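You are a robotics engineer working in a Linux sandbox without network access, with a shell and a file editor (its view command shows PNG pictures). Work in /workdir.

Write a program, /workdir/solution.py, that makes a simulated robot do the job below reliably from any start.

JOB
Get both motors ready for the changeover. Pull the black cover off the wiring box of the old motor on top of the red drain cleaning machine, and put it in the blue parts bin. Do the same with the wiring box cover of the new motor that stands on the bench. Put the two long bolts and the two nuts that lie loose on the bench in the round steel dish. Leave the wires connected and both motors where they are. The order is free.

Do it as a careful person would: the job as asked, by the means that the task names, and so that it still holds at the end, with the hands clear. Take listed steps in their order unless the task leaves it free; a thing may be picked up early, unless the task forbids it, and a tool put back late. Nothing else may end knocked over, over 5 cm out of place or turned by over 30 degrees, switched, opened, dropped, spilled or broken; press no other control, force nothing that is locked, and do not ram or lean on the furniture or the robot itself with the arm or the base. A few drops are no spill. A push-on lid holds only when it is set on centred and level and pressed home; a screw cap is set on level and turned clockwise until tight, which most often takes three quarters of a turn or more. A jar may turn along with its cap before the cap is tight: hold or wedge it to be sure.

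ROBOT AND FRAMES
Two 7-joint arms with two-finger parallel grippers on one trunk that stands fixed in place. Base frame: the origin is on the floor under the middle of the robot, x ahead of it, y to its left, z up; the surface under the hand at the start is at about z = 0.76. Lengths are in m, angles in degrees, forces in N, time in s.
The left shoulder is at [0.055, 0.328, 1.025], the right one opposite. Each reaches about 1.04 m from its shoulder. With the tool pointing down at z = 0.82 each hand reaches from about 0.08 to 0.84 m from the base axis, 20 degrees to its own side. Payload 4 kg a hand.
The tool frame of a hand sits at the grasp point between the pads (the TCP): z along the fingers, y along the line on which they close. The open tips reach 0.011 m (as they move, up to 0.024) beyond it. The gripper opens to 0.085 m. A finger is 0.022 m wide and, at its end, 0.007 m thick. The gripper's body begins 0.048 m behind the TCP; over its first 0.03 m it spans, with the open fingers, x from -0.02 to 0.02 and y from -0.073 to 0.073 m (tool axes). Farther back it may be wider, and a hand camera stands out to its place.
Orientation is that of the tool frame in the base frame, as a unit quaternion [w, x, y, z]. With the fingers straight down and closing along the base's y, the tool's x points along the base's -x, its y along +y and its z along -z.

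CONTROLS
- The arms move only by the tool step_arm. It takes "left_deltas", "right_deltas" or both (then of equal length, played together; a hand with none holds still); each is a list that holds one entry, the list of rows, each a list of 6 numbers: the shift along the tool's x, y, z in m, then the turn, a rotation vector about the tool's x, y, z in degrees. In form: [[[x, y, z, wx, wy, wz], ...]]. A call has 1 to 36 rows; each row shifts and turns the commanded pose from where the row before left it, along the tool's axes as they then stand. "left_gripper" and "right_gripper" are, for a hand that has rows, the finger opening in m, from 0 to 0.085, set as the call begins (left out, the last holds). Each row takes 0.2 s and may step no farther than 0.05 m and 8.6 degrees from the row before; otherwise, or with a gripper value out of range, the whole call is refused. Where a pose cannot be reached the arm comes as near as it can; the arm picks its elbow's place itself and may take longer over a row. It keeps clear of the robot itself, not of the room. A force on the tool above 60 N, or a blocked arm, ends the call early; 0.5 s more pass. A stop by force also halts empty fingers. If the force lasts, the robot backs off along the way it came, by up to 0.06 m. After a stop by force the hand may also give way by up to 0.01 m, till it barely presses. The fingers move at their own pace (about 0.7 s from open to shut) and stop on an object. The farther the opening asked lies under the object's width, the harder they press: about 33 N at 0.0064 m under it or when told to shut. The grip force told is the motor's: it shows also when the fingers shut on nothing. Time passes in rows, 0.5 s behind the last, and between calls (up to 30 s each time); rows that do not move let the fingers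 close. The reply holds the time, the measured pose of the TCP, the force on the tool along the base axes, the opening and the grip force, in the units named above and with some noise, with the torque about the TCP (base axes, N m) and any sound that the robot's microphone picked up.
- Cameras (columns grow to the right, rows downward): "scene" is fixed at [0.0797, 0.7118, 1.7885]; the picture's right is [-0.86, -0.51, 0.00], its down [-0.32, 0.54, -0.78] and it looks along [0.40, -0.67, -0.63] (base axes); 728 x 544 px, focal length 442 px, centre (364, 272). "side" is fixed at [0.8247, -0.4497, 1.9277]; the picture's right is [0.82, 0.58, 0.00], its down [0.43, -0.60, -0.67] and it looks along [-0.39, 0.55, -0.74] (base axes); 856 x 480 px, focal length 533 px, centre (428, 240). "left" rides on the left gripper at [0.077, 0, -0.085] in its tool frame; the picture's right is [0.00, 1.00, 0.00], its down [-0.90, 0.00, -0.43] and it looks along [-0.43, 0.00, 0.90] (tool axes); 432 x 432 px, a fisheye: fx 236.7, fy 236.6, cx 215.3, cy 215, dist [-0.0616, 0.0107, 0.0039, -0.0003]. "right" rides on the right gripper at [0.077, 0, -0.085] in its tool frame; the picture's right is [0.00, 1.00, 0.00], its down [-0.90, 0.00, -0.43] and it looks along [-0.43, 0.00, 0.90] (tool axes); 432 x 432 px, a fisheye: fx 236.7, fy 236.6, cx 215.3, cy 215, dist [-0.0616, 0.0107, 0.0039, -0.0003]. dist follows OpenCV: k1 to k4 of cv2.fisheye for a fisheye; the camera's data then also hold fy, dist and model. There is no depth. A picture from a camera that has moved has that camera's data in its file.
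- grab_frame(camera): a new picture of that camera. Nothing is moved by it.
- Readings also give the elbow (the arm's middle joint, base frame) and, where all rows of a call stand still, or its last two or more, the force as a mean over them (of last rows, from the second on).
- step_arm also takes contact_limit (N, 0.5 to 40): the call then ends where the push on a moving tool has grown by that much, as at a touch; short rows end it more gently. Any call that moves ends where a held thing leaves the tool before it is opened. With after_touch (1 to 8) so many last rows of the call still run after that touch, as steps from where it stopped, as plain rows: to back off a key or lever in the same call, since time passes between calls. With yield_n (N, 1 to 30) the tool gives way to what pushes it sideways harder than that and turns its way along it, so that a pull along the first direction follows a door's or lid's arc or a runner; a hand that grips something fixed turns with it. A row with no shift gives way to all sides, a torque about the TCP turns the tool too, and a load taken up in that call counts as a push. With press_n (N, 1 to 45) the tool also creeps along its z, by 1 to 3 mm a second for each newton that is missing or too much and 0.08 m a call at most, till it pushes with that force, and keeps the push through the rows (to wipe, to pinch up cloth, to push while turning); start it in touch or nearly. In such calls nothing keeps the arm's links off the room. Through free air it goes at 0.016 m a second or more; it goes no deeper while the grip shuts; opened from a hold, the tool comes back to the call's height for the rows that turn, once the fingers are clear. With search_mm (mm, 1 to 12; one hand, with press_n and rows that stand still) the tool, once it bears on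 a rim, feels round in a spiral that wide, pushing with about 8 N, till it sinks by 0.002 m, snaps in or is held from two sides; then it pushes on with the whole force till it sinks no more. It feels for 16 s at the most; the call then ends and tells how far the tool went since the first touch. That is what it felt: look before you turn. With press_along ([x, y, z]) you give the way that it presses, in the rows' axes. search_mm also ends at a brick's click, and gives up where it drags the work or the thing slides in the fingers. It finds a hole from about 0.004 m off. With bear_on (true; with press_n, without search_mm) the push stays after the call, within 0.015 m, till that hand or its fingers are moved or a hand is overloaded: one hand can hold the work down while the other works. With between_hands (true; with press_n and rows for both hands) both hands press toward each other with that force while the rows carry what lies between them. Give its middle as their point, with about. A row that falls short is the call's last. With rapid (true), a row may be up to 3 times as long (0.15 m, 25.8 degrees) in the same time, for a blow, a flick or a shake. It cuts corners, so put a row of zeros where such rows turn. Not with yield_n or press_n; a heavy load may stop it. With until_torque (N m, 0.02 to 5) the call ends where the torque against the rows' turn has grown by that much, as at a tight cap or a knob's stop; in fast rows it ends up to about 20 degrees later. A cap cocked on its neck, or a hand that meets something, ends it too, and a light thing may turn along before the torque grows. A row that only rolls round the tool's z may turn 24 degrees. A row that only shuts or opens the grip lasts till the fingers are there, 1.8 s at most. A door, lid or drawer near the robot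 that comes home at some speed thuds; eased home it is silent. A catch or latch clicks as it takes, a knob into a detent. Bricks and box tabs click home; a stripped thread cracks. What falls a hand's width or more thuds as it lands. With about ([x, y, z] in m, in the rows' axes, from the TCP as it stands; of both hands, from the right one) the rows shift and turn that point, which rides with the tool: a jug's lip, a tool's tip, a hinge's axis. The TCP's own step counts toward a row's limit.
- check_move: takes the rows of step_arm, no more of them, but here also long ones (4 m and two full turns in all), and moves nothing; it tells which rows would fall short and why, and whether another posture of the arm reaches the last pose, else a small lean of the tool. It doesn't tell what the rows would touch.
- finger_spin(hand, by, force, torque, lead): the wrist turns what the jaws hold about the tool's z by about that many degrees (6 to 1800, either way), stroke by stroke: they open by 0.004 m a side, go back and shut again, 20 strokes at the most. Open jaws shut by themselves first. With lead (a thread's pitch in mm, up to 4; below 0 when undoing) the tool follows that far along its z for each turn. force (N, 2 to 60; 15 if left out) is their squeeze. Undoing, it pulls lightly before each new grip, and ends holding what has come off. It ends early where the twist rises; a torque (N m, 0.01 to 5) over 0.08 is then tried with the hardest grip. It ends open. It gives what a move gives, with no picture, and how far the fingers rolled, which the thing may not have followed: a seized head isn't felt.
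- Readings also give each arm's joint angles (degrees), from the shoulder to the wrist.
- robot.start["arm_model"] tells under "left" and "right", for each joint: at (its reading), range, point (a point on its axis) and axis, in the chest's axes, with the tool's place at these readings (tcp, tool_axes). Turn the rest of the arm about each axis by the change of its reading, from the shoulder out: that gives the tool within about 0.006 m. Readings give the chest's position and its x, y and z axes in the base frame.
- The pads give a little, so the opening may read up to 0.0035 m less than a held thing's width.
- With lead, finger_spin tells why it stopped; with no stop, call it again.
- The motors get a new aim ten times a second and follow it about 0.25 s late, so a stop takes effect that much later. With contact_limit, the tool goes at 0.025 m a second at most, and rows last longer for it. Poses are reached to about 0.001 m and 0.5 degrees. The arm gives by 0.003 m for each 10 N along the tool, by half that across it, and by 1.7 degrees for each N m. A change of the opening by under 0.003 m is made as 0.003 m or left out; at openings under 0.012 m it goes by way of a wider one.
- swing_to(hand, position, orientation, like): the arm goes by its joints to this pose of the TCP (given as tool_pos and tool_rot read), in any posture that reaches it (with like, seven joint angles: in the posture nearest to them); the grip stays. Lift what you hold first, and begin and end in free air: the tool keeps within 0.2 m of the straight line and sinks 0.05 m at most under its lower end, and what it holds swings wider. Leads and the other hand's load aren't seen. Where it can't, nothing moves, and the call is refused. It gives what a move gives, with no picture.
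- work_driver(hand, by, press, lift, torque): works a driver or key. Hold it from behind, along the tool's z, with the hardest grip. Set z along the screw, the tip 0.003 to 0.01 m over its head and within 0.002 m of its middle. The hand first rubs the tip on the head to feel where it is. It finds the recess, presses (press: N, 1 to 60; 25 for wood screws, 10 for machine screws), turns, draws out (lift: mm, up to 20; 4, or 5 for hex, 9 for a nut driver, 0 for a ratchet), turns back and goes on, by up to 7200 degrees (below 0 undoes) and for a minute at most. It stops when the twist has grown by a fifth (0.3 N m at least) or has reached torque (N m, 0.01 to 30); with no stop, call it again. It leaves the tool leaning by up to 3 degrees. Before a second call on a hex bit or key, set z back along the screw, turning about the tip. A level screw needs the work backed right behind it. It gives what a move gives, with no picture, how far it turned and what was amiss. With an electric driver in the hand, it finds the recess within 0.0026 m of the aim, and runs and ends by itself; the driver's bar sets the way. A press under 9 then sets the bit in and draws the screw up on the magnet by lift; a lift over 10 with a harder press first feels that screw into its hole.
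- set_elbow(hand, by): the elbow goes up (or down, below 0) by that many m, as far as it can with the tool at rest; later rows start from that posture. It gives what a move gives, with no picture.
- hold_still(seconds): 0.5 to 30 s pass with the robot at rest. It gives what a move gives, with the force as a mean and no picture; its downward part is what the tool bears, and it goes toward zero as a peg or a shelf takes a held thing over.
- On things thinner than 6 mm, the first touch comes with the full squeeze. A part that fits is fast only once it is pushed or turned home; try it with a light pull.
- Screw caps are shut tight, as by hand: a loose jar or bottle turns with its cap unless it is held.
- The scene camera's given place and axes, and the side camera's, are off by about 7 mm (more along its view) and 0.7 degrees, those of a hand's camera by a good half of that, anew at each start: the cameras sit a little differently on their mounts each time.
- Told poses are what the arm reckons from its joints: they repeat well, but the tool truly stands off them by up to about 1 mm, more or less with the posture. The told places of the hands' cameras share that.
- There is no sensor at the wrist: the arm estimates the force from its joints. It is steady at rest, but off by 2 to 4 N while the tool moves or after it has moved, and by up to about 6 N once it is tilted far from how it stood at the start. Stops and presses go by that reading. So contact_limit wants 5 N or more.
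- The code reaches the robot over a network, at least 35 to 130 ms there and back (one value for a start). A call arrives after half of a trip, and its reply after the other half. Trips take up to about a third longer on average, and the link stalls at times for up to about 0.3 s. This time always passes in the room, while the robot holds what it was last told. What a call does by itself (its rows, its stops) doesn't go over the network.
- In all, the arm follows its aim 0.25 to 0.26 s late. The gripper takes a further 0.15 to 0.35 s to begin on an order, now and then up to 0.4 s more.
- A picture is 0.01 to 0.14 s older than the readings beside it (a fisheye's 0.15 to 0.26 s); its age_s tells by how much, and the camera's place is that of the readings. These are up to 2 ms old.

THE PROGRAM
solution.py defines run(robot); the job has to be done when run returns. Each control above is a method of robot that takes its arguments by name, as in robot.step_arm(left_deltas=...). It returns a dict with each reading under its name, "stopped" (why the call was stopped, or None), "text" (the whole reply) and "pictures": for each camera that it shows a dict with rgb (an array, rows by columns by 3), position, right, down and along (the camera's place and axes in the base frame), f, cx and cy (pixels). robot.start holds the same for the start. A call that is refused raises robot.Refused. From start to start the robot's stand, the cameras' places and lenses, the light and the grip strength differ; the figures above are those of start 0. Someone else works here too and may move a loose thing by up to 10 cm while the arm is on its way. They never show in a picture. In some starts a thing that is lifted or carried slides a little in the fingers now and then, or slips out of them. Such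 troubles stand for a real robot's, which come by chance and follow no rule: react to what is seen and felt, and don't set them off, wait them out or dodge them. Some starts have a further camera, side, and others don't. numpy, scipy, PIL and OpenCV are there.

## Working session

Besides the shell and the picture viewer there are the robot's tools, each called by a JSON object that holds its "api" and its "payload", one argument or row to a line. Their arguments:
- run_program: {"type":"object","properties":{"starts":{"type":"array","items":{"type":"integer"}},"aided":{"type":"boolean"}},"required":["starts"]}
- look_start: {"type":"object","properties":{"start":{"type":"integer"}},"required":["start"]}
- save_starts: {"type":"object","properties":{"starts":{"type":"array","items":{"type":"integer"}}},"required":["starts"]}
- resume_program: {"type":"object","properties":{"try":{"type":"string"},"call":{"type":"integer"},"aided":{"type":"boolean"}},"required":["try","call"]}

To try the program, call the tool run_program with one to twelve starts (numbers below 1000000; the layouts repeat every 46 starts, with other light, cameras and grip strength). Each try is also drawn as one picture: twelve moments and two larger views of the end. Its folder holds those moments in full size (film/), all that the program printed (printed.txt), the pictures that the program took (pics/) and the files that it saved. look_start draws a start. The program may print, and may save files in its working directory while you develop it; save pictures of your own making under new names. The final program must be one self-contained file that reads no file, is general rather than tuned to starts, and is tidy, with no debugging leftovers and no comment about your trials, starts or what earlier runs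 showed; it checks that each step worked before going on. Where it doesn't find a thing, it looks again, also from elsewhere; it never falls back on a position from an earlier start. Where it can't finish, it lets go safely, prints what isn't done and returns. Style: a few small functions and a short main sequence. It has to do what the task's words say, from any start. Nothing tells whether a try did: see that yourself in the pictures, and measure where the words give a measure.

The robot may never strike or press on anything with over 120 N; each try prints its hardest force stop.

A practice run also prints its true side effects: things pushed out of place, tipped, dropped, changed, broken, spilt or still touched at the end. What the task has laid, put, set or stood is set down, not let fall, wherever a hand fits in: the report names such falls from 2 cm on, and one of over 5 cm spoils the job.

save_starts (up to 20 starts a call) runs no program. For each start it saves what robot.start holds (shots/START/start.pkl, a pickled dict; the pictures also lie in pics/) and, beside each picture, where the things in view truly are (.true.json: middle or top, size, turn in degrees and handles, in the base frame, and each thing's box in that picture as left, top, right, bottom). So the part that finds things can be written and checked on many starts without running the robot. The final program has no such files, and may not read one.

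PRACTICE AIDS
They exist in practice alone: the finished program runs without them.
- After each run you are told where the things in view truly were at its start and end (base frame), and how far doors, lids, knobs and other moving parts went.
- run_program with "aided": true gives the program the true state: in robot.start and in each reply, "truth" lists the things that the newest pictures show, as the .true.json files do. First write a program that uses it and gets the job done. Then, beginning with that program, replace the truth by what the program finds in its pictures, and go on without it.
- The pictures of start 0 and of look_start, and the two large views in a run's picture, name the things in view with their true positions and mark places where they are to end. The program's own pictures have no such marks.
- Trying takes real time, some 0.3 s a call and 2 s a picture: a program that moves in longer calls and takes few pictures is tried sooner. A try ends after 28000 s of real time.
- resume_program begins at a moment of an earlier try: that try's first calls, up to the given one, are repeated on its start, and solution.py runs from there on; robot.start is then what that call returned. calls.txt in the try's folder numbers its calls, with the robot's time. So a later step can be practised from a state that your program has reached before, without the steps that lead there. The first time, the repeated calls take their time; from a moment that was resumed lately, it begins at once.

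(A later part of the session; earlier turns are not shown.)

```bash
cd /workdir; cat dev/act.py
```

```text
FINDERS = {"machine": find_machine, "bin": find_bin, "dish": find_dish, "motor": find_motor, "cover": find_cover}


# ---------------------------------------------------------------- moving

CLEAR = 0.26  # the height over the bench at which the hand passes over all but the machine
HOVER = 0.06  # the height over a pose from which the hand goes straight down to it


class Trouble(Exception):
    """A step that did not work out."""


def aim(pos, along, camera_side):
    """The tool pose with the fingers along one direction and the camera toward another."""
    z = unit(along)
    x = unit(camera_side - z * (z @ camera_side))
    return Pose(np.array(pos, float), np.column_stack([x, np.cross(z, x), z]))


def downward(pos, heading, lean=0):
    """Fingers down, camera toward the heading; a lean tips the wrist away from the camera's side."""
    side = turn(Z, heading) @ X
    return aim(pos, side * np.tan(np.radians(lean)) - Z, side)


def at_height(pose, height):
    return Pose(np.array([*pose.pos[:2], BENCH + height]), pose.rot)


def resting(pose, points, height):
    """The pose raised or lowered so that the lowest of the points that ride with it is at a height."""
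    return shifted(pose, (BENCH + height - carried(pose, points)[:, 2].min()) * Z)


def way(start, goals, wrist, step, swing):
    """Poses in small steps through the goals, rolling the way that the last joint has room for."""
    poses = [start]
    for goal in goals:
        pos, rot = poses[-1]
        change = Rotation.from_matrix(rot.T @ goal.rot).as_quat()
        roll = np.degrees(2 * np.arctan2(change[2], change[3]))
        roll = min(roll + np.array([-720, -360, 0, 360, 720]), key=lambda r: abs(r) / 4 + abs(wrist + r))
        lean = Rotation.from_matrix(rot.T @ goal.rot @ turn(Z, -roll)).as_rotvec(degrees=True)
        count = int(max(np.linalg.norm(goal.pos - pos) / step, np.hypot(roll, np.linalg.norm(lean)) / swing)) + 1
        poses += [Pose(pos + t * (goal.pos - pos), rot @ turn(lean, t) @ turn(Z, t * roll))
                  for t in np.arange(1, count + 1) / count]
        wrist += roll
    return poses


def rows_of(poses):
    changes = (compose(inverse(a), b) for a, b in zip(poses, poses[1:]))
    return [[*pos.tolist(), *Rotation.from_matrix(rot).as_rotvec(degrees=True).tolist()] for pos, rot in changes]


def filled(*boxes):
    """Points that fill boxes closely enough to find a thin wall in them."""
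    grids = ([np.linspace(a, b, int((b - a) / 0.009) + 2) for a, b in zip(*box)] for box in boxes)
    return np.concatenate([np.stack(np.meshgrid(*axes), -1).reshape(-1, 3) for axes in grids])


class Hand:
    """One arm with its gripper and camera; every move is checked."""

    def __init__(self, robot, side):
        self.robot, self.side, self.readings = robot, side, dict(robot.start)
        self.asked, self.cover, self.offsets = OPEN, None, []

    def call(self, control, **arguments):
        try:
            self.readings.update(control(**arguments))
        except self.robot.Refused as refusal:
            raise Trouble(f"refused: {refusal}") from None
        return self.readings["stopped"]

    def read(self, name):
        return self.readings[f"{self.side}_{name}"]

    @property
    def pose(self):
        w, x, y, z = self.read("tool_rot")
        return Pose(np.array(self.read("tool_pos")), Rotation.from_quat([x, y, z, w]).as_matrix())

    @property
    def holding(self):
        return self.read("width") > self.asked + 0.004

    def points(self, width):
        """Points that fill the hand and the cover that it holds."""
        held = [] if self.cover is None else [carried(self.cover, filled((-COVER_HALF - COVER_DEPTH * Z, COVER_HALF)))]
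        return np.concatenate([filled(*hand_blocks(width)), *held])

    def way(self, goals, step=0.04, swing=8):
        return way(self.pose, goals, self.read("joint angles")[6], step, swing)

    def reaches(self, *goals):
        rows = rows_of(self.way(goals, 0.2, 45))
        return "every row is in reach" in self.robot.check_move(**{f"{self.side}_deltas": [rows]})["text"]

    def play(self, rows, **options):
        for first in range(0, len(rows), 36):
            if self.call(self.robot.step_arm, **{f"{self.side}_deltas": [rows[first:first + 36]]}, **options):
                break
        return self.readings["stopped"]

    def go(self, *goals, step=0.04, within=0.006):
        stopped = self.play(rows_of(self.way(goals, step)))
        miss = np.linalg.norm(self.pose.pos - goals[-1].pos)
        if stopped or miss > within or angle_between(self.pose.rot, goals[-1].rot) > 500 * within:
            raise Trouble(stopped or "a move fell short")

    def feel(self, goal, force=6):
        """Goes slowly till something holds it up; tells how far it is from the goal."""
        self.play(rows_of(self.way([goal], 0.005)), contact_limit=force)
        return np.linalg.norm(self.pose.pos - goal.pos)

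    def grip(self, width):
        self.asked = width
        self.play([[0] * 6] * 4, **{f"{self.side}_gripper": width})

    def release(self):
        self.grip(min(OPEN, self.read("width") + 0.008))
        self.cover = None

    def look(self):
        self.call(self.robot.hold_still, seconds=0.5)
        self.call(self.robot.grab_frame, camera=self.side)
        seen = self.readings["pictures"][self.side], self.pose, self.read("width")
        if len(self.offsets) < 7 and self.asked == OPEN and self.pose.pos[2] > BENCH + CLEAR:
            self.offsets.append(camera_offset(View(*seen, np.zeros(3))))
        return View(*seen, np.median(self.offsets, 0), self.cover)

    def swing(self, goal, like):
        x, y, z, w = Rotation.from_matrix(goal.rot).as_quat().tolist()
        self.call(self.robot.swing_to, hand=self.side, position=goal.pos.tolist(), orientation=[w, x, y, z], like=like)


PARKED = downward([0.33, -0.55, 1.15], 180)
HOME = downward([0.37, 0.3, 1.13], 0)
READY = downward([0.4, 0.12, 1.13], -30)
ACROSS = [62, 22, 62, 88, -20, 85, 25]  # joint angles when ready, from which the left arm reaches far to the right


def rise(hand):
    if hand.pose.pos[2] < BENCH + CLEAR - 0.01:
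        hand.go(at_height(hand.pose, CLEAR), within=0.03)


def travel(hand, goal):
    rise(hand)
    hand.go(at_height(goal, max(CLEAR, goal.pos[2] - BENCH)), goal)


def go_home(hand):
    rise(hand)
    hand.go(HOME, within=0.1)
    any(tried("going home", hand.swing, shifted(READY, up * Z), ACROSS) for up in (0, 0.12, 0.2))


def hover(hand, goal, obstacles):
    """Goes to just over a pose, keeping as low as the things on the way allow."""
    points, over = hand.points(hand.read("width")), goal.pos[2] - BENCH + HOVER
    for height in np.arange(over, CLEAR, 0.04):
        route = [at_height(hand.pose, height), at_height(goal, height)]
        level = way(route[0], route[1:], hand.read("joint angles")[6], 0.03, 15)
        if hand.pose.pos[2] < BENCH + height + 0.05 and min(room(carried(at, points), obstacles) for at in level) > 0.012:
            return hand.go(*route, at_height(goal, over))
    return travel(hand, at_height(goal, over))


def best_pose(hand, options, width, obstacles, wanted_room):
    """Of the poses that are in reach and clear, the best for room, uprightness and ease of the wrist."""
    points = hand.points(width)

    def cost(pose):
        cramped = max(0, wanted_room - room(carried(pose, points), obstacles))
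        ease = pose.rot[0, 0] / 2 - pose.rot[1, 0] / 4 - angle_between(hand.pose.rot, pose.rot) / 400
        return 150 * cramped + 4 * np.hypot(*pose.rot[:2, 2]) - ease

    solid = [thing for thing in obstacles if thing.kind in FINDERS]
    for pose in sorted((pose for pose in options if room(carried(pose, points), solid) > 0), key=cost)[:12]:
        if hand.reaches(at_height(pose, hand.pose.pos[2] - BENCH), shifted(pose, HOVER * Z), pose):
            return pose
    raise Trouble("the hand cannot get there")


def tried(name, step, *arguments):
    """What a step gives, or True; None if it did not work out."""
    try:
        return step(*arguments) or True
    except Trouble as trouble:
        print(f"{name}: {trouble}")
        return None


def persist(hand, name, step, *arguments):
    """Tries a step up to three times, going home in between; tells whether it worked out."""
    for attempt in range(3):
        if attempt:
            tried(name, go_home, hand)
        if tried(name, step, hand, *arguments):
            return True
    return False


def let_go(hand, things):
    """Ends with the hand open and raised; what it still holds is first set down on a clear spot."""
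    if hand.holding:
        rise(hand)
        spots = [downward([x, y, BENCH + 0.02], -90) for x in (0.38, 0.44, 0.5) for y in np.arange(-0.15, 0.2, 0.05)]
        spot = best_pose(hand, spots, hand.read("width"), things.values(), 0.06)
        hover(hand, spot, things.values())
        hand.feel(at_height(spot, 0))
        hand.release()
    hand.cover = None
    rise(hand)
    hand.grip(OPEN)


def deliver(hand, things, name, put, *arguments):
    """Keeps at putting the held thing in its place for as long as it is held; tells whether it got there."""
    done = False
    for attempt in range(4):
        if attempt and hand.holding and not done:
            tried(name, go_home, hand)
        done = done or hand.holding and tried(name, put, hand, things, *arguments)
    tried(name, let_go, hand, things)
    return done


# ---------------------------------------------------------------- looking round

BENCH_LOOKOUTS = [downward([x, y, 1.05], -90, 25) for x in (0.42, 0.34) for y in (0.1, -0.18, 0.3)]
MACHINE_LOOKOUTS = [aim(pos, along, Y) for pos, along in (([0.43, 0.2, 1.17], [1, 0.2, -0.7]),
                                                          ([0.44, 0.27, 1.27], [1, 0, -0.5]),
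                                                          ([0.42, 0.08, 1.2], [1, 0.1, -0.7]))]


def apart(a, b):
    return np.hypot(a.x - b.x, a.y - b.y)


def spot(view, things, kind):
    """Notes where a thing is, if the view shows it."""
    thing = FINDERS[kind](view, things.values())
    if thing:
        things[kind] = thing
    return thing


def search(hand, things, kind):
    """Looks for a thing from one lookout after the other, the most promising first."""
    lookouts = MACHINE_LOOKOUTS if kind == "machine" else BENCH_LOOKOUTS
    if kind in things and kind != "machine":
        lookouts = sorted(lookouts, key=lambda at: np.linalg.norm(carried(at, 0.1 * X)[:2] - things[kind][1:3]))
    for lookout in lookouts:
        travel(hand, lookout)
        if spot(hand.look(), things, kind):
            return things[kind]
    raise Trouble(f"no {kind} is to be seen")


def survey(hand, things, lookout):
    """Looks from a lookout, noting where the bin, the dish and the new motor stand."""
    travel(hand, lookout)
    view = hand.look()
    for kind in ("bin", "dish", "motor"):
        spot(view, things, kind)
    return view


def look_round(hand, things):
    search(hand, things, "machine")
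    go_home(hand)
    for lookout in BENCH_LOOKOUTS[2::-1]:
        survey(hand, things, lookout)
    for kind in {"bin", "dish", "motor"} - set(things):
        search(hand, things, kind)


# ---------------------------------------------------------------- bolts and nuts

PART_OPEN = 0.036
PART_WIDTH = {"bolt": (0.005, 0.021), "nut": (0.006, 0.021)}
DISH_SPOTS = {"nut": [(0.028, 0), (-0.028, 0)], "bolt": [(0, 0.022), (0, -0.022)]}
FINGER_TIPS = filled(*hand_blocks(0.01)[:2])
HEADINGS = range(-135, 91, 45)


def loose_parts(hand, things, failures):
    """The parts in sight from the first lookout that shows any, leaving out those that failed three times."""
    for lookout in BENCH_LOOKOUTS:
        parts = [(sum(apart(part, failed) < 0.015 for failed in failures), part.kind == "bolt", part)
                 for part in find_parts(survey(hand, things, lookout), things.values())]
        if parts and min(parts)[0] < 3:
            return [part for *_, part in sorted(parts)]
    return []


def grasp_for(hand, part, obstacles):
    headings, shifts = ((part.yaw, part.yaw + 180), (0, 0.012, -0.012)) if part.kind == "bolt" else (HEADINGS, [0])
    options = [downward(carried(placed(part), [shift, 0, 0.005]), heading, lean)
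               for shift in shifts for heading in headings for lean in (0, 15, -15, 30, -30)]
    options = [resting(shifted(pose, -0.018 * pose.rot[:, 2]), FINGER_TIPS, 0.0015) for pose in options]
    return best_pose(hand, options, PART_OPEN, obstacles, 0.02)


def pick_part(hand, things, part, others):
    """Grips a part after checking from close by where it lies now; tells what it is and where it lay."""
    for _ in range(4):
        hover(hand, grasp_for(hand, part, [*things.values(), *others]), things.values())
        seen = sorted(find_parts(hand.look(), things.values()), key=lambda found: apart(found, part))
        if not seen:
            raise Trouble("it is no longer there")
        before, part = part, seen[0]
        others = [other for other in others + seen if apart(other, part) > 0.015]
        if apart(before, part) < 0.012:
            break
    hand.grip(PART_OPEN)
    grasp = grasp_for(hand, part, [*things.values(), *others])
    hover(hand, grasp, things.values())
    hand.go(shifted(grasp, 0.02 * Z))
    if hand.feel(grasp) > 0.003:
        raise Trouble("the fingers met something over it")
    hand.grip(0)
    least, most = PART_WIDTH[part.kind]
    if not least < hand.read("width") < most:
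        hand.release()
        raise Trouble("the fingers missed it")
    return part.kind, (np.array([part.x, part.y, BENCH + 0.005]) - hand.pose.pos) @ hand.pose.rot * [1, 0, 1]


def put_part(hand, things, middle, place):
    """Sets the held part, whose middle is given in the tool frame, down on a spot in the dish."""
    lean = np.degrees(np.arcsin(hand.pose.rot[2, 0]))
    for _ in range(4):
        dish = things["dish"]
        options = [resting(downward([dish.x, dish.y, 0], heading, lean), FINGER_TIPS, DISH_FLOOR) for heading in HEADINGS]
        over = best_pose(hand, options, 0.03, [thing for thing in things.values() if thing != dish], 0.05)
        level = np.column_stack([unit(np.cross(over.rot[:, 1], -Z)), over.rot[:, 1]])
        hover(hand, shifted(over, level @ [-0.025, 0]), things.values())
        if apart(spot(hand.look(), things, "dish") or search(hand, things, "dish"), dish) < 0.012:
            break
    place = [*things["dish"][1:3], 0] + level @ place - over.rot @ middle
    goal = resting(Pose(place, over.rot), FINGER_TIPS, DISH_FLOOR - 0.008)
    hover(hand, goal, things.values())
    if not 0.003 < hand.feel(goal) < 0.029 or not hand.holding:
        raise Trouble("the dish's floor was not felt")
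    hand.release()
    hand.go(shifted(goal, HOVER * Z))


def stow_parts(hand, things, counts):
    """Takes loose parts to the dish till none is to be seen, and counts those that got there."""
    failures = []
    while len(failures) < 12 and (parts := loose_parts(hand, things, failures)):
        kind, middle = tried(parts[0].kind, pick_part, hand, things, parts[0], parts[1:]) or (parts[0].kind, None)
        if deliver(hand, things, kind, put_part, middle, DISH_SPOTS[kind][counts[kind] % 2]):
            counts[kind] += 1
        else:
            failures.append(parts[0])


# ---------------------------------------------------------------- covers

COVER_GRIP = 0.07
COVER_TIPS = filled(*hand_blocks(0.08)[:2])
Mount = namedtuple("Mount", "holder cover end slants away")
MOUNTS = {"old": Mount("machine", COVER_ON_MACHINE, 1, (12, 20, 5, 28), [-0.1, 0, 0.02]),
          "new": Mount("motor", COVER_ON_MOTOR, -1, (25, 32, 38, 44, 50), [0, 0.04, 0.13])}


def off_bench(grasp):
    return max(grasp, resting(grasp, COVER_TIPS, 0.0005), key=lambda pose: pose.pos[2])


def cover_grasp(cover, end, slant, place=0.036):
    """The pads on the cover's long sides, at a place toward one end, to which the fingers slant."""
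    along, out = end * cover.rot[:, 0], cover.rot[:, 2]
    return off_bench(aim(cover.pos + place * along + 0.0035 * out, along * np.tan(np.radians(slant)) - out, along))


def facing(grasp, cover):
    """The pose short of a grasp from which the whole cover is in view."""
    along = unit(np.cross(cover.rot[:, 2], grasp.rot[:, 1]))
    return shifted(grasp, -0.05 * grasp.rot[:, 2] - max(0, (grasp.pos - cover.pos) @ along + 0.012) * along)


def short_of(grasp, aside=0):
    return shifted(grasp, grasp.rot @ [0, aside, -0.028])


def take_cover(hand, cover, grasp, spread):
    """Fits the cover from close by, grips it and draws it straight off; tells whether it was there at all."""
    held = compose(inverse(grasp), cover)
    for scale in (1, 0.3):
        hand.go(facing(grasp, cover))
        view = hand.look()
        cover, mark = fit_cover(view, cover, np.multiply(spread, scale))
        grasp = off_bench(compose(cover, inverse(held)))
    if mark < 0.2:
        raise Trouble("no cover is to be seen there")
    if not is_plain(view, cover):
        return False
    for aside in (0, 0.0025, -0.0025):
        hand.go(short_of(grasp, aside))
        if hand.feel(shifted(grasp, aside * grasp.rot[:, 1])) < 0.003:
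            hand.grip(COVER_GRIP)
            break
    held, drawn = compose(inverse(hand.pose), cover), shifted(hand.pose, 0.02 * cover.rot[:, 2])
    if hand.holding and hand.read("width") > 0.077 and any(hand.feel(drawn, 35) < 0.008 for _ in range(2)):
        hand.cover = held
        return True
    hand.grip(OPEN)
    hand.go(drawn)
    raise Trouble("the cover did not come off")


def pull_cover(hand, things, name, opened):
    """Pulls a cover off its box, and notes that the box is open."""
    mount = MOUNTS[name]
    cover = compose(placed(search(hand, things, mount.holder)), mount.cover)
    for slant in mount.slants:
        grasp = cover_grasp(cover, mount.end, slant)
        entry = shifted(facing(grasp, cover), mount.away)
        if hand.reaches(entry, facing(grasp, cover), shifted(short_of(grasp), 0.015 * cover.rot[:, 2]), grasp):
            break
    else:
        raise Trouble("the cover is out of reach")
    hand.go(entry)
    try:
        take_cover(hand, cover, grasp, [0.02, 0.02, 0.02, 1, 2, 1])
        opened.add(name)
    finally:
        hand.go(shifted(hand.pose, mount.away), step=0.03, within=0.02)


def pick_cover(hand, things):
    """Picks up a cover that lies on the bench."""
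    lying = placed(search(hand, things, "cover"))
    del things["cover"]
    cover = shifted(lying, COVER_DEPTH * lying.rot[:, 2])
    options = [cover_grasp(cover, end, slant, place)
               for place in (0.036, 0, -0.045) for end in (1, -1) for slant in (6, 18, 30, 42)]
    grasp = best_pose(hand, options, OPEN, things.values(), 0.01)
    travel(hand, facing(grasp, cover))
    take_cover(hand, cover, grasp, [0.015, 0.015, 0.015, 12, 12, 8])


def cover_place(hand, bin_):
    """The pose that lays the held cover as flat on the bin's floor as the walls allow."""
    points = hand.points(OPEN)
    heading = max(bin_.yaw + 90, bin_.yaw - 90, key=lambda h: turn(Z, h)[:, 0] @ hand.pose.rot[:, 0])
    options = []
    for lean in range(-10, 50, 3):
        pose = resting(downward([bin_.x, bin_.y, BENCH], heading, lean), points, BIN_FLOOR)
        pose = shifted(pose, (pose.pos - carried(pose, hand.cover.pos)) * [1, 1, 0])
        options += [shifted(pose, aside * turn(Z, heading)[:, 0]) for aside in np.arange(-0.02, 0.021, 0.002)]
    best = min(options, key=lambda pose: carried(pose, hand.cover.pos)[2]
               + 5 * max(0, 0.007 - room(carried(pose, points), [bin_])))
    note("place", carried(best, hand.cover.pos)[2] - BENCH, room(carried(best, points), [bin_]), np.degrees(np.arcsin(best.rot[2, 0])))
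    return best


def put_cover(hand, things):
    """Lays the held cover in the bin and checks that it is there."""
    heading = np.copysign(90, hand.pose.rot[1, 0])
    for _ in range(4):
        before = things["bin"]
        lookout = downward([before.x, before.y - heading / 1000, BENCH + 0.22], heading, 20)
        travel(hand, lookout)
        view = hand.look()
        fit_cover(view, compose(hand.pose, hand.cover), [0.02, 0.002, 0.005, 1, 10, 1])  # DEV
        if apart(spot(view, things, "bin") or search(hand, things, "bin"), before) < 0.012:
            break
    goal = cover_place(hand, things["bin"])
    hand.go(at_height(goal, 0.2), shifted(goal, 0.135 * Z))
    if hand.feel(goal) > 0.019 or not hand.holding:
        raise Trouble("the cover did not get to the bin's floor")
    face = carried(compose(hand.pose, hand.cover), block(-COVER_HALF / 2, COVER_HALF / 2, 4))
    hand.release()
    hand.go(at_height(goal, 0.2), lookout)
    view, before = hand.look(), things["bin"]
    if apart(spot(view, things, "bin") or before, before) > 0.03 or sample(view.blue, view.pixels(face)).mean() > 0.4:
        raise Trouble("the cover is not to be seen in the bin")


def stow_cover(hand, things, name):
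    """Gets a cover into the bin, from its box or else from where it fell; tells whether that worked."""
    opened = set()
    for _ in range(5):
        tried(name, go_home, hand)
        if opened:
            tried(name, pick_cover, hand, things)
        else:
            tried(name, pull_cover, hand, things, name, opened)
        if deliver(hand, things, name, put_cover):
            return True
    return False


def run(robot):
    tried("right arm", Hand(robot, "right").go, PARKED)
    hand, things, counts, covers = Hand(robot, "left"), {}, {"bolt": 0, "nut": 0}, []
    if persist(hand, "looking round", look_round, things):
        persist(hand, "parts", stow_parts, things, counts)
        covers = [name for name in MOUNTS if stow_cover(hand, things, name)]
    tried("left arm", travel, hand, HOME)
    undone = [f"{2 - count} {kind}(s)" for kind, count in counts.items() if count < 2]
    undone += [f"the {name} motor's cover" for name in MOUNTS if name not in covers]
    print("Not put away: " + ", ".join(undone) if undone else "All is put away.")
```

```bash
cd /workdir; cat dev/hook.py; cat dev/x4.py; cat dev/x5.py; ls runs; cat dev/lg.py; cat dev/show.py; cat dev/ut.py
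```

```text
import pickle, sys, time
np.set_printoptions(precision=4, suppress=True, linewidth=200)
LOG = open("log.txt", "w")
TRUTH = {}
def note(*a):
    print("   ", *a, file=LOG, flush=True)
def who(d=2):
    f = sys._getframe(d); out = []
    while f and f.f_code.co_name != "run":
        out.append(f.f_code.co_name); f = f.f_back
    return "<".join(n for n in out if n[0] not in "_<")
_look, _call, _print = Hand.look, Hand.call, print
COUNT = [0]
def print(*a, **k):
    if "file" not in k: _print("PRINT", *a, file=LOG, flush=True)
    _print(*a, **k)
def _look2(self):
    v = _look(self); COUNT[0] += 1
    d = dict(v.cam); d["readings"] = {k: x for k, x in self.readings.items() if k not in ("pictures", "text", "arm_model")}
    d["who"], d["mount"], d["held"] = who(), np.median(self.offsets, 0), None if self.cover is None else tuple(self.cover)
    pickle.dump(d, open(f"p{COUNT[0]:03d}.pkl", "wb"))
    TRUTH["now"] = self.readings.get("truth") or []
    note(f"LOOK p{COUNT[0]:03d}", d["who"], "|", "; ".join(f"{t['name'].replace('motor box ','').replace('steel parts ','')} {t['centre']} {t.get('yaw')}/{t.get('tilt')}" for t in TRUTH["now"] if "centre" in t and t["name"] in ("bolt", "nut", "steel parts dish", "bolt bin", "new motor box cover", "old motor box cover", "new motor")))
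    return v
def _call2(self, control, **a):
    r = _call(self, control, **a)
    if a.get("camera") is None and a.get("seconds") is None:
        snd = [x for x in self.readings["text"].split("\n") if "sound" in x]
        _print(self.readings["clock"], who(), np.array(self.read("tool_pos")), "w", self.read("width"), self.read("grasp_force"), "F", self.read("wrist_force"), "q", np.round(self.read("joint angles")).astype(int), r or "", *snd, file=LOG, flush=True)
    return r
Hand.look, Hand.call = _look2, _call2
_fp = find_parts
def find_parts(view, others):
    r = _fp(view, others); note("parts", [(p.kind, round(p.x, 4), round(p.y, 4), round(p.yaw)) for p in r]); return r

def truth_of(hand, name):
    hand.call(hand.robot.grab_frame, camera="scene")
    return [(t["centre"], t.get("yaw"), t.get("tilt")) for t in hand.readings.get("truth") or [] if t["name"] == name + " motor box cover"]

def drop(hand, things, name, share):
    mount = MOUNTS[name]
    cover = compose(placed(things[mount.holder]), mount.cover)
    grasp = cover_grasp(cover, mount.end, mount.slants[0 if name == "old" else 2])
    drawn = shifted(grasp, 0.035 * cover.rot[:, 2]); out = shifted(grasp, 0.02 * cover.rot[:, 2] + mount.away)
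    heading = np.copysign(90, out.rot[1, 0]); b = things["bin"]
    look = downward([b.x, b.y - heading / 1000, BENCH + CLEAR], heading, 20)
    path = way(drawn, [out], 0, 0.012, 8) + way(out, [look], 0, 0.04, 8)[1:]
    n1 = len(way(drawn, [out], 0, 0.012, 8))
    k = int(share * (len(path) - 3))
    if np.linalg.norm(hand.pose.pos - out.pos) > 0.03:
        go_home(hand); travel(hand, MACHINE_LOOKOUTS[0] if name == "old" else BENCH_LOOKOUTS[4]); hand.go(out)
    hand.go(path[k])
    hand.asked = OPEN
    hand.play(rows_of([hand.pose, hand.pose, hand.pose] + path[k + 1:k + 3] + [path[k + 2]] * 3), left_gripper=OPEN)
    hand.cover = None
    if k < n1: hand.go(out)
    print("DROP", name, round(share, 2), np.round(path[k].pos, 2), truth_of(hand, name))

def run(robot):
    tried("right arm", Hand(robot, "right").go, PARKED)
    hand, things = Hand(robot, "left"), {}
    look_round(hand, things)
    rng = np.random.default_rng(int(abs(robot.start["pictures"]["left"]["rgb"].sum())))
    for name in MOUNTS:
        go_home(hand)
        tried(name, pull_cover, hand, things, name, set())
        for share in rng.permutation([0.1, 0.3, 0.5, 0.7]) + rng.uniform(-0.1, 0.1, 4):
            if not hand.holding or not tried("drop", drop, hand, things, name, share): break
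            for attempt in range(3):
                tried(name, let_go, hand, things); tried(name, go_home, hand)
                tried(name, pick_cover, hand, things)
                if hand.holding: break
            print("  picked" if hand.holding else "  LOST", attempt)
        deliver(hand, things, name, put_cover)

def run(robot):
    robot.hold_still(seconds=2)
004_start9
005_start9
006_start9
007_start9
008_start5
009_start10
010_start0
011_start1
011_start2
011_start3
011_start4
011_start6
011_start7
012_start1
013_start1
013_start12
013_start8
014_start8
015_start1
015_start12
015_start8
016_start12
016_start8
017_start100
018_start100
018_start13
018_start14
018_start15
018_start16
018_start17
018_start18
018_start19
018_start20
018_start21
019_start15
020_start15
020_start19
020_start22
020_start23
import sys,re
# usage: lg.py run [from-time [to-time]] ; compact log view
d=sys.argv[1]; t0=float(sys.argv[2]) if len(sys.argv)>2 else 0; t1=float(sys.argv[3]) if len(sys.argv)>3 else 1e9
import glob
d=glob.glob(f'runs/{d}*')[0]
t=0; last={}
for l in open(d+'/log.txt'):
    l=l.rstrip(); m=re.match(r'([\d.]+) ',l)
    if m: t=float(m.group(1))
    if 'LOOK' in l:
        head,_,rest=l.partition('|'); items=[x.strip() for x in rest.split(';') if x.strip()]
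        new=[x for x in items if x not in last]; last.update({x:1 for x in items})
        l=head+'| '+'; '.join(new)
    l=l.replace('play<','').replace('np.float64','').replace('; the commanded pose is now the measured one','').replace(' (left hand)','').replace('the force on the tool changed by as much as was asked','TOUCH')
    if t0<=t<=t1: print(l[:220])
import sys,pickle,cv2,numpy as np
def load(f): return pickle.load(open(f,'rb'))
def sheet(ims,out,cols=3,size=None):
    if size: ims=[cv2.resize(i,(size,int(size*i.shape[0]/i.shape[1])),interpolation=cv2.INTER_CUBIC) for i in ims]
    H=max(i.shape[0] for i in ims); W=max(i.shape[1] for i in ims)
    rows=-(-len(ims)//cols); S=np.zeros((rows*H,cols*W,3),np.uint8)
    for k,i in enumerate(ims):
        if i.ndim==2: i=np.dstack([i]*3)
        S[k//cols*H:k//cols*H+i.shape[0],k%cols*W:k%cols*W+i.shape[1]]=i
    cv2.imwrite(out,S[:,:,::-1])
def gam(i,g=0.6): return (255*(i/255.)**g).astype(np.uint8)
if __name__=='__main__':
    d=sys.argv[1]; cols=int(sys.argv[2]); size=int(sys.argv[3])
    sheet([gam(load(f'{d}/{n}.pkl')['rgb'],0.7) for n in sys.argv[4:]],'v/a.png',cols,size)
import sys,time,json,glob,pickle; sys.path[:0]=['dev','.']
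import numpy as np
from show import *
from summ import things
np.set_printoptions(precision=3,suppress=True,linewidth=170)
NOTES=[]
def use(S):
    S.note=lambda *a: NOTES.append(a)
def startview(S,st,h):
    w,x,y,z=st[h+'_tool_rot']; tool=S.Pose(np.array(st[h+'_tool_pos']),S.Rotation.from_quat([x,y,z,w]).as_matrix())
    m,sc=S.camera_offset(S.View(st['pictures'][h],tool,0.085,np.zeros(3)))
    return S.View(st['pictures'][h],tool,st[h+'_width'],m)
def truth(s,name): return [np.array(t['centre']) for t in things(s) if t['name']==name and 'centre' in t]
import cv2
def draw(v,pts,im=None,k=2,col=(255,255,0),g=0.7):
    if im is None: im=cv2.resize(gam(v.cam['rgb'],g),None,fx=k,fy=k,interpolation=cv2.INTER_CUBIC)
    for uv in v.pixels(pts.reshape(-1,3))*k+(k-1)/2: cv2.circle(im,tuple(uv.round().astype(int)),1,col,-1)
    return im
def g8(a,k=2): return cv2.resize(np.uint8(np.clip(a,0,1)*255),None,fx=k,fy=k,interpolation=cv2.INTER_NEAREST)
def toolof(S,r,h='left'):
    w,x,y,z=r[h+'_tool_rot']; return S.Pose(np.array(r[h+'_tool_pos']),S.Rotation.from_quat([x,y,z,w]).as_matrix())
def pview(S,f,m=None,held=None):
    P=load(f); r=P['readings']; t=toolof(S,r)
    if m is None: m=S.camera_offset(S.View(P,t,0.085,np.zeros(3)))[0]
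    return S.View(P,t,r['left_width'],m,held)
def on(S,x,y,yaw,P):
    s=S.placed(S.Thing('',x,y,yaw)); r=s.rot@P.rot
    return S.Pose(S.carried(s,P.pos),r)
def crop(v,im,pts,k,pad=30,size=520):
    uv=v.pixels(pts.reshape(-1,3))*k; c=(uv.min(0)+uv.max(0))/2; h=np.ptp(uv,axis=0).max()/2+pad*k/2
    M=np.array([[size/(2*h),0,-(c[0]-h)*size/(2*h)],[0,size/(2*h),-(c[1]-h)*size/(2*h)]])
    return cv2.warpAffine(im,M,(size,size),flags=cv2.INTER_AREA)
def lview(S,f):
    P=load(f); r=P['readings']; side='left'
    v=S.View(P,toolof(S,r),r['left_width'],P['mount'],P['held'] and S.Pose(*P['held'])); v.who=P['who']; v.truth=r.get('truth') or []; v.file=f
    return v
def tr(v,name): return [t for t in v.truth if t['name']==name and 'centre' in t]
```

{"api": "resume_program", "payload": {
  "try": "010_start0",
  "call": 38,
  "aided": true
}}

```text
start 0: the program ran to its end; ended at 57 s after 1 calls; force stops 0; side effects: nut tipped; picture: runs/021_start0/film.png
truly, at the start (base frame, m): bolt bin top [0.37, 0.2, 0.764], turned -90.0 degrees; bolt middle [0.33, 0.02, 0.769], turned -90.0 degrees; steel parts dish middle [0.34, -0.12, 0.777], turned -90.0 degrees; bolt middle [0.41, 0.03, 0.769], turned -90.0 degrees; nut middle [0.48, -0.01, 0.764], turned -90.0 degrees; nut middle [0.47, -0.1, 0.764], turned -90.0 degrees; new motor direction switch middle [0.354, -0.32, 0.909], turned to -0.0 degrees (shut -24.0, open 24.0); new motor reset button middle [0.416, -0.236, 0.885], slid to -0.0 (shut 0.0, open 0.003); new motor box cover middle [0.318, -0.325, 0.862], turned -90.0 degrees; new motor middle [0.412, -0.329, 0.838], turned -90.0 degrees; new motor pulley middle [0.43, -0.459, 0.835], turned to 0.0 degrees (shut 0.0, open 360.0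); bolt bin middle [0.37, 0.2, 0.822], turned -90.0 degrees; machine cord middle [0.617, -0.299, 0.846]; old motor box cover middle [0.686, 0.107, 1.261], turned -96.0 degrees; front motor bolt middle [0.723, 0.102, 1.157], turned -96.0 degrees; air hose end middle [0.58, 0.411, 0.765], turned 103.0 degrees
truly, at the end (base frame, m): bolt bin top [0.37, 0.2, 0.764], turned -90.0 degrees; bolt middle [0.33, 0.02, 0.769], turned -90.0 degrees; steel parts dish middle [0.34, -0.12, 0.777], turned -90.0 degrees; bolt middle [0.41, 0.03, 0.769], turned -90.0 degrees; nut middle [0.337, -0.094, 0.779], turned 23.0 degrees; nut middle [0.47, -0.1, 0.764], turned -90.0 degrees; new motor reset button middle [0.416, -0.236, 0.885], slid to -0.0 (shut 0.0, open 0.003); new motor direction switch middle [0.354, -0.32, 0.909], turned to -0.0 degrees (shut -24.0, open 24.0); new motor box cover middle [0.318, -0.325, 0.862], turned -90.0 degrees; new motor middle [0.412, -0.329, 0.838], turned -90.0 degrees; new motor pulley middle [0.43, -0.459, 0.835], turned to 0.0 degrees (shut 0.0, open 360.0); machine cord middle [0.617, -0.299, 0.846]; nut driver middle [0.3, -0.61, 0.775], turned -90.0 degrees; bolt bin middle [0.37, 0.2, 0.822], turned -90.0 degrees; folding handle middle [0.788, -0.074, 1.116], turned to -0.0 degrees (shut 0.0, open 180.0)
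truly, parts that move: new motor direction switch turns from -24 (shut) to 24 (open) degrees: -0 at the start, -0 to -0 on the way, -0 at the end; new motor reset button slides from 0 (shut) to 3 (open) mm: -0 at the start, -0 to -0 on the way, -0 at the end; new motor pulley turns from 0 (shut) to 360 (open) degrees: 0 at the start, 0 to 0 on the way, 0 at the end; old motor direction switch turns from -24 (shut) to 24 (open) degrees: 0 at the start, 0 to 0 on the way, 0 at the end; motor plate turns from 0 (shut) to 0 (open) degrees: -0 at the start, -0 to -0 on the way, -0 at the end; guard clip bar turns from 0 (shut) to 0 (open) degrees: -0 at the start, -0 to -0 on the way, -0 at the end; folding handle turns from 0 (shut) to 180 (open) degrees: -0 at the start, -0 to -0 on the way, -0 at the end; cable drum turns from 0 (shut) to 360 (open) degrees: -0 at the start, -0 to -0 on the way, -0 at the end
```

```bash
cd /workdir; ls runs/021_start0 runs/021_start0/film runs/010_start0 | head -80; cat runs/021_start0/printed.txt; sed -n 30,45p runs/010_start0/calls.txt | cut -c1-200
```

```text
runs/010_start0:
calls.txt
film
film.png
log.txt
p001.pkl
p002.pkl
p003.pkl
p004.pkl
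p005.pkl
p006.pkl
p007.pkl
p008.pkl
p009.pkl
p010.pkl
p011.pkl
p012.pkl
p013.pkl
p014.pkl
p015.pkl
p016.pkl
p017.pkl
p018.pkl
p019.pkl
p020.pkl
p021.pkl
p022.pkl
p023.pkl
p024.pkl
p025.pkl
p026.pkl
p027.pkl
p028.pkl
p029.pkl
p030.pkl
p031.pkl
p032.pkl
p033.pkl
p034.pkl
p035.pkl
p036.pkl
p037.pkl
p038.pkl
p039.pkl
p040.pkl
p041.pkl
p042.pkl
p043.pkl
p044.pkl
p045.pkl
p046.pkl
p047.pkl
pics
printed.txt
solution.py

runs/021_start0:
calls.txt
film
film.png
log.txt
printed.txt
solution.py

runs/021_start0/film:
00_0s.png
01_8s.png
02_14s.png
03_14s.png
04_22s.png
05_29s.png
06_35s.png
07_40s.png
08_47s.png
09_47s.png
10_52s.png
11_57s.png
30 43.9 s step_arm
31 45.2 s step_arm
32 47.2 s step_arm
33 47.2 s check_move
34 49.5 s step_arm
35 50.6 s hold_still
36 50.6 s grab_frame
37 52.3 s step_arm
38 54.1 s step_arm
39 56.2 s step_arm
40 58.4 s step_arm
41 59.4 s hold_still
42 59.4 s grab_frame
43 61.2 s step_arm
44 61.3 s check_move
45 65.2 s step_arm
```

View /workdir/runs/021_start0/film.png

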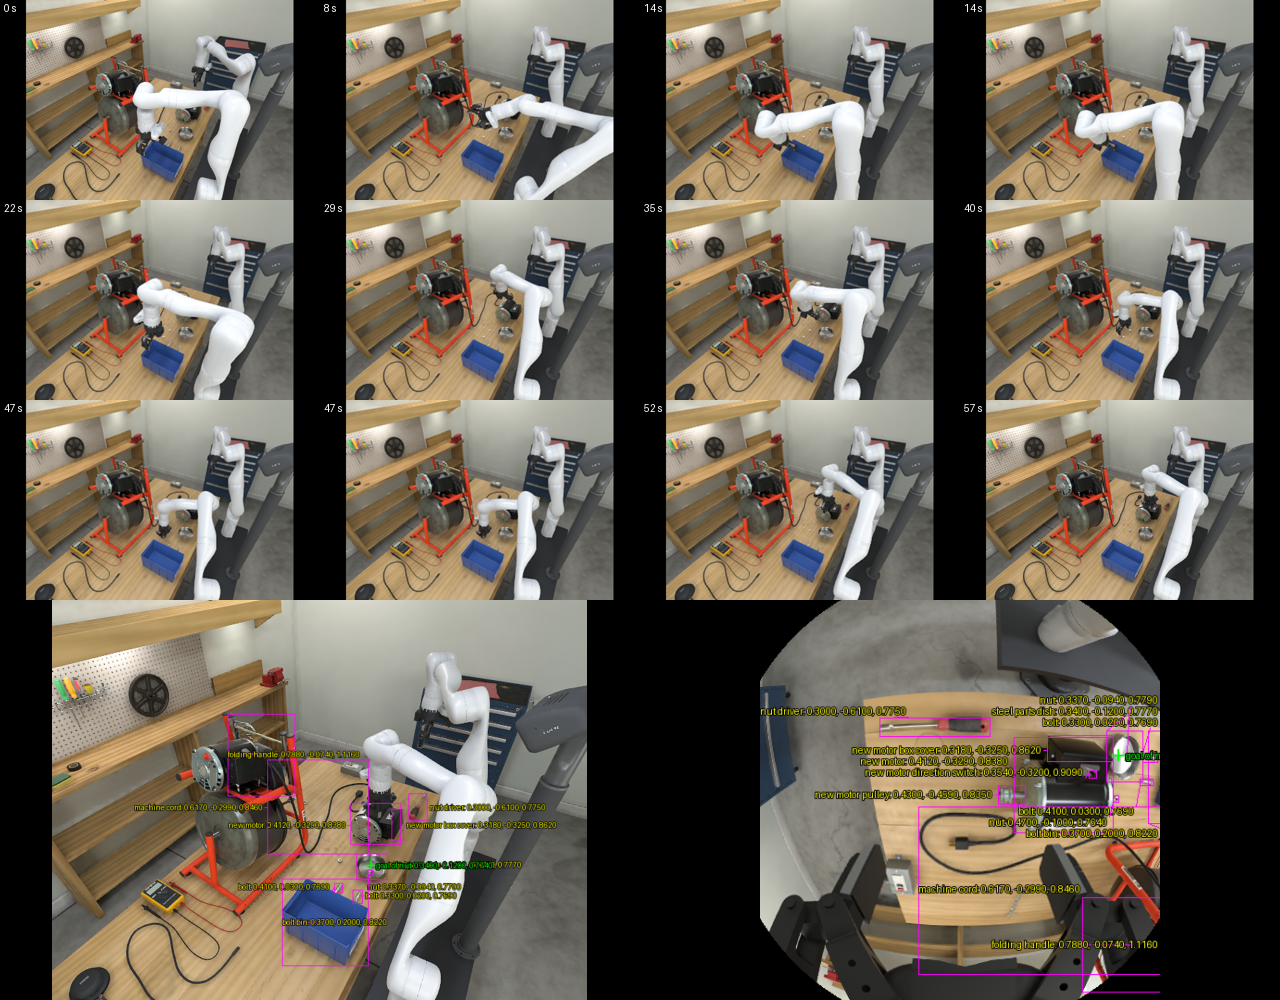

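```bash
cd /workdir; cat dev/d1.py; cat dev/d3.py; grep -c "pick_cover" runs/0{15,16,17,18,19,20}*/log.txt | grep -v ":0"
```

```text
from b8 import *
def one(f):
    v=lview(S,f); K=known(v,f); out=[]
    if v.tool.rot[2,2]>-0.85: return out
    for k in sys.argv[2:]:
        NOTES.clear()
        getattr(S,'find_'+k)(v,[K['machine']]+([K[j] for j in K if j!='machine'] if k=='cover' else []))
        for n in NOTES:
            e=(n[1][:2]-np.array(K[k][1:3]))*1000 if k in K else n[1][:2]*1000
            out.append((k,f[9:-4],*e,n[1][2],*n[2:],v.who.split('<')[0],*v.tool.pos[:2]))
    return out
if __name__=='__main__':
    R=sum(Pool(2).map(one,files(sys.argv[1],'survey search put_cover')),[])
    pickle.dump(R,open('v/d1.pkl','wb'))
    for k in sys.argv[2:]:
        good=np.array([r[2:8] for r in R if r[0]==k and np.hypot(r[2],r[3])<10 and r[6]>0.75])
        if len(good): print(k,len(good),'min',good.min(0),'max',good.max(0))
        for r in R:
            if r[0]==k and np.hypot(r[2],r[3])>=10 and r[6]>0.6 and r[5]>0.7: print(r[0],r[1],np.array(r[2:8]).round(2),r[8],np.round(r[9:],2))
from b8 import *
import re
def one(f):
    v=lview(S,f)
    # cover in front of the hand: truth from the log's start
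    name='old' if v.tool.pos[2]>1.1 else 'new'
    if 'pull_cover' not in v.who: return None
    K=known(v,f); c=None
    txt=open(f[:-8]+'log.txt').read()
    m=re.search(r'bolt bin \[([-\d.]+), ([-\d.]+)',txt); dx,dy=float(m.group(1))-0.37,float(m.group(2))-0.2
    P=on(S,0.686+dx,0.107+dy,-6,S.COVER_ON_MACHINE) if name=='old' else on(S,0.318+dx,-0.325+dy,0,S.COVER_ON_MOTOR)
    pts=S.carried(P,S.block(-0.8*S.COVER_HALF,0.8*S.COVER_HALF,16)[::16])
    fine=np.abs(v.light-cv2.GaussianBlur(v.light,(0,0),6)); 
    f2=np.abs(cv2.GaussianBlur(v.light,(0,0),2)-cv2.GaussianBlur(v.light,(0,0),6))
    return f[5:-4],name,S.sample(fine,v.pixels(pts)).mean(),S.sample(f2,v.pixels(pts)).mean(),S.sample(v.dark,v.pixels(pts)).mean()
if __name__=='__main__':
    fs=[f for f in sorted(glob.glob('runs/01[3-9]*/p[0-9]*.pkl')) if 'take_cover' in load(f)['who']]
    R=[r for r in Pool(2).map(one,fs) if r]
    R.sort(key=lambda r:r[3]); print(len(R))
    for r in R[::12]+R[-22:]: print(r[0],r[1],np.round(r[2:],3))
runs/018_start17/log.txt:11
runs/020_start15/log.txt:12
runs/020_start19/log.txt:72
runs/020_start22/log.txt:72
runs/020_start23/log.txt:12grep: runs/017*/log.txt: No such file or directory
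```

```bash
cd /workdir; for r in 020_start15 020_start19 020_start22 020_start23; do echo == $r; grep -E "PRINT" runs/$r/log.txt | cut -c1-200; done
```

```text
== 020_start15
PRINT DROP old 0.03 [0.66 0.15 1.28] []
PRINT old: the hand cannot get there
PRINT old: the hand cannot get there
PRINT old: the hand cannot get there
PRINT   LOST 2
PRINT DROP new 0.17 [ 0.29 -0.34  0.91] []
PRINT new: the hand cannot get there
PRINT new: the hand cannot get there
PRINT new: the hand cannot get there
PRINT   LOST 2
== 020_start19
PRINT DROP old 0.48 [0.63 0.19 1.29] []
PRINT old: no cover is to be seen
PRINT old: no cover is to be seen
PRINT old: no cover is to be seen
PRINT   LOST 2
PRINT DROP new 0.63 [ 0.36 -0.12  1.  ] []
PRINT new: no cover is to be seen
PRINT new: no cover is to be seen
PRINT new: no cover is to be seen
PRINT   LOST 2
== 020_start22
PRINT DROP old 0.34 [0.71 0.19 1.29] []
PRINT old: no cover is to be seen
PRINT old: no cover is to be seen
PRINT old: no cover is to be seen
PRINT   LOST 2
PRINT DROP new 0.25 [ 0.39 -0.29  0.93] []
PRINT new: no cover is to be seen
PRINT new: no cover is to be seen
PRINT new: no cover is to be seen
PRINT   LOST 2
== 020_start23
PRINT DROP old 0.43 [0.64 0.14 1.29] []
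PRINT old: the hand cannot get there
PRINT old: the hand cannot get there
PRINT old: the hand cannot get there
PRINT   LOST 2
PRINT DROP new 0.55 [ 0.35 -0.25  1.  ] [([0.324, -0.22, 0.763], 144.0, 180)]
PRINT new: the hand cannot get there
PRINT new: the hand cannot get there
PRINT new: the hand cannot get there
PRINT   LOST 2
```

```bash
cd /workdir; python3 dev/lg.py 018_start17 | grep -n -i -E "left the tool|slip|PRINT|thud" | head; python3 dev/lg.py 018_start17 275 345 | cut -c1-230
```

```text
237:295.7 go<travel<put_cover<tried<deliver<stow_cover [0.4401 0.1008 1.0199] w 0.0704 0.0 F [-0.3, 0.7, 0.7] q [-37   4 -58 124 143 -22 -70] stopped in row 10: the held thing left the tool
238:PRINT new: stopped in row 10: the held thing left the tool
271:PRINT All is put away.
277.5 go<pull_cover<tried<stow_cover [ 0.3689 -0.1998  1.003 ] w 0.0852 0.1 F [-1.2, 0.1, -0.2] q [ 89  39   7 117 116  63 -75]
278.9 go<take_cover<pull_cover<tried<stow_cover [ 0.3687 -0.2408  0.873 ] w 0.0852 0.1 F [-2.1, 0.0, 0.8] q [ 89  60   6 107 118  69 -86]
    LOOK p030 take_cover<pull_cover<tried<stow_cover | 
    cover [-0.0014 -0.0019 -0.0017 -0.1843 -1.8893  0.4696] 0.48476306
281.4 go<take_cover<pull_cover<tried<stow_cover [ 0.3695 -0.2433  0.8746] w 0.0852 0.2 F [-1.8, 0.9, 0.4] q [ 89  60   6 105 115  68 -84]
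    LOOK p031 take_cover<pull_cover<tried<stow_cover | 
    cover [-0.0007  0.0002  0.0021  0.2512  0.9027 -0.3047] 0.45243496
284.1 go<take_cover<pull_cover<tried<stow_cover [ 0.3873 -0.3007  0.8701] w 0.0852 0.0 F [-1.1, 1.1, 1.6] q [ 88  63   6  93 112  63 -75]
285.9 feel<take_cover<pull_cover<tried<stow_cover [ 0.4112 -0.3131  0.8658] w 0.0852 0.0 F [-2.6, 1.5, 0.1] q [ 86  64   7  90 115  61 -74]
287.7 grip<take_cover<pull_cover<tried<stow_cover [ 0.4109 -0.313   0.8655] w 0.0801 29.1 F [-3.2, 1.9, 0.2] q [ 86  64   7  90 115  61 -74]
289.3 feel<take_cover<pull_cover<tried<stow_cover [ 0.3919 -0.3135  0.8698] w 0.0801 29.5 F [-0.5, -0.2, 0.7] q [ 87  64   7  91 113  62 -74]
290.9 go<pull_cover<tried<stow_cover [ 0.3921 -0.2729  0.9999] w 0.0801 29.6 F [-1.9, 0.0, -1.5] q [ 87  45   7 101 111  59 -65]
291.6 go<rise<travel<put_cover<tried<deliver<stow_cover [ 0.3922 -0.273   1.0194] w 0.0801 29.1 F [-1.6, -0.7, -1.1] q [ 87  43   7 101 110  58 -62]
295.7 go<travel<put_cover<tried<deliver<stow_cover [0.4401 0.1008 1.0199] w 0.0704 0.0 F [-0.3, 0.7, 0.7] q [-37   4 -58 124 143 -22 -70] stopped in row 10: the held thing left the tool
PRINT new: stopped in row 10: the held thing left the tool
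297.5 grip<let_go<tried<deliver<stow_cover [0.4402 0.1009 1.0198] w 0.0852 0.0 F [-1.3, 0.5, 0.3] q [-37   4 -58 124 143 -22 -70]
301.7 go<go_home<tried<stow_cover [0.3703 0.3005 1.13  ] w 0.0852 0.1 F [-0.5, 0.0, -0.3] q [-106  -27  -71   90  154  -98 -147]
315.6 swing<tried<go_home<tried<stow_cover [0.4002 0.1198 1.13  ] w 0.0852 0.1 F [1.1, 0.7, 0.3] q [ 74  16  58  79 -13  92  13]
318.2 go<travel<search<pick_cover<tried<stow_cover [0.42   0.1001 1.0497] w 0.0852 0.1 F [-0.9, 0.4, 0.7] q [ 52  12  46 101 -36  71  95]
    LOOK p032 search<pick_cover<tried<stow_cover | new cover [0.486, 0.096, 0.763] -80.0/0
    cover [  0.4836   0.0982 -76.8695] 0.93 1.0 0.7606656159457015
322.1 go<travel<pick_cover<tried<stow_cover [0.4782 0.1149 0.8232] w 0.0852 0.1 F [-0.5, -0.4, 0.6] q [ 50  40  40 104 -42  48  89]
322.9 go<take_cover<pick_cover<tried<stow_cover [0.4806 0.1149 0.8232] w 0.0852 0.1 F [-1.1, 0.0, 0.7] q [ 50  40  40 104 -42  47  89]
    LOOK p033 take_cover<pick_cover<tried<stow_cover | 
    cover [ 0.0023  0.0011 -0.0014 -0.0621 -1.2373 -2.8031] 0.7505266
325.5 go<take_cover<pick_cover<tried<stow_cover [0.4815 0.114  0.822 ] w 0.0852 0.1 F [-0.9, 0.0, 1.6] q [ 48  40  38 105 -43  47  93]
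    LOOK p034 take_cover<pick_cover<tried<stow_cover | 
    cover [-0.0003  0.     -0.0002 -0.3555  0.1147  0.087 ] 0.7365806
328.3 go<take_cover<pick_cover<tried<stow_cover [0.4917 0.0645 0.8015] w 0.0852 0.0 F [0.2, 0.3, 0.5] q [ 51  45  37  98 -44  48  87]
330.1 feel<take_cover<pick_cover<tried<stow_cover [0.4915 0.0608 0.7748] w 0.0852 0.0 F [-1.1, -0.5, -0.9] q [ 50  47  34  99 -46  45  89]
331.8 grip<take_cover<pick_cover<tried<stow_cover [0.4917 0.0608 0.7753] w 0.0801 29.5 F [0.6, -0.2, 1.1] q [ 50  47  35  99 -46  45  89]
333.2 feel<take_cover<pick_cover<tried<stow_cover [0.4913 0.0612 0.795 ] w 0.0801 29.5 F [0.0, 1.2, 0.0] q [ 50  45  36  99 -44  47  88]
335.2 go<rise<travel<put_cover<tried<deliver<stow_cover [0.4909 0.0625 1.0205] w 0.0801 29.0 F [0.4, -0.5, 0.3] q [ 57  30  47  80 -29  77  72]
337.7 go<travel<put_cover<tried<deliver<stow_cover [0.4703 0.3414 0.9788] w 0.0801 29.0 F [-1.0, 0.6, 0.7] q [ 16  25  46  98 -36  78 131]
    LOOK p035 put_cover<tried<deliver<stow_cover | new cover [0.471, 0.374, 0.96] -91.0/13
    cover [ 0.0013  0.      0.0005  0.0826  2.2845 -0.0764] 0.60248965
    bin [ 0.4685  0.2503 -0.198 ] 1.0 0.95 0.8123930541119516
    place 0.016143778832665268 0.007601362147334714 10.999999999966786
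342.5 go<put_cover<tried<deliver<stow_cover [0.469  0.2152 0.9244] w 0.0801 29.1 F [-0.5, 0.2, -0.9] q [ 39  26  44 105 -34  60 111]
```

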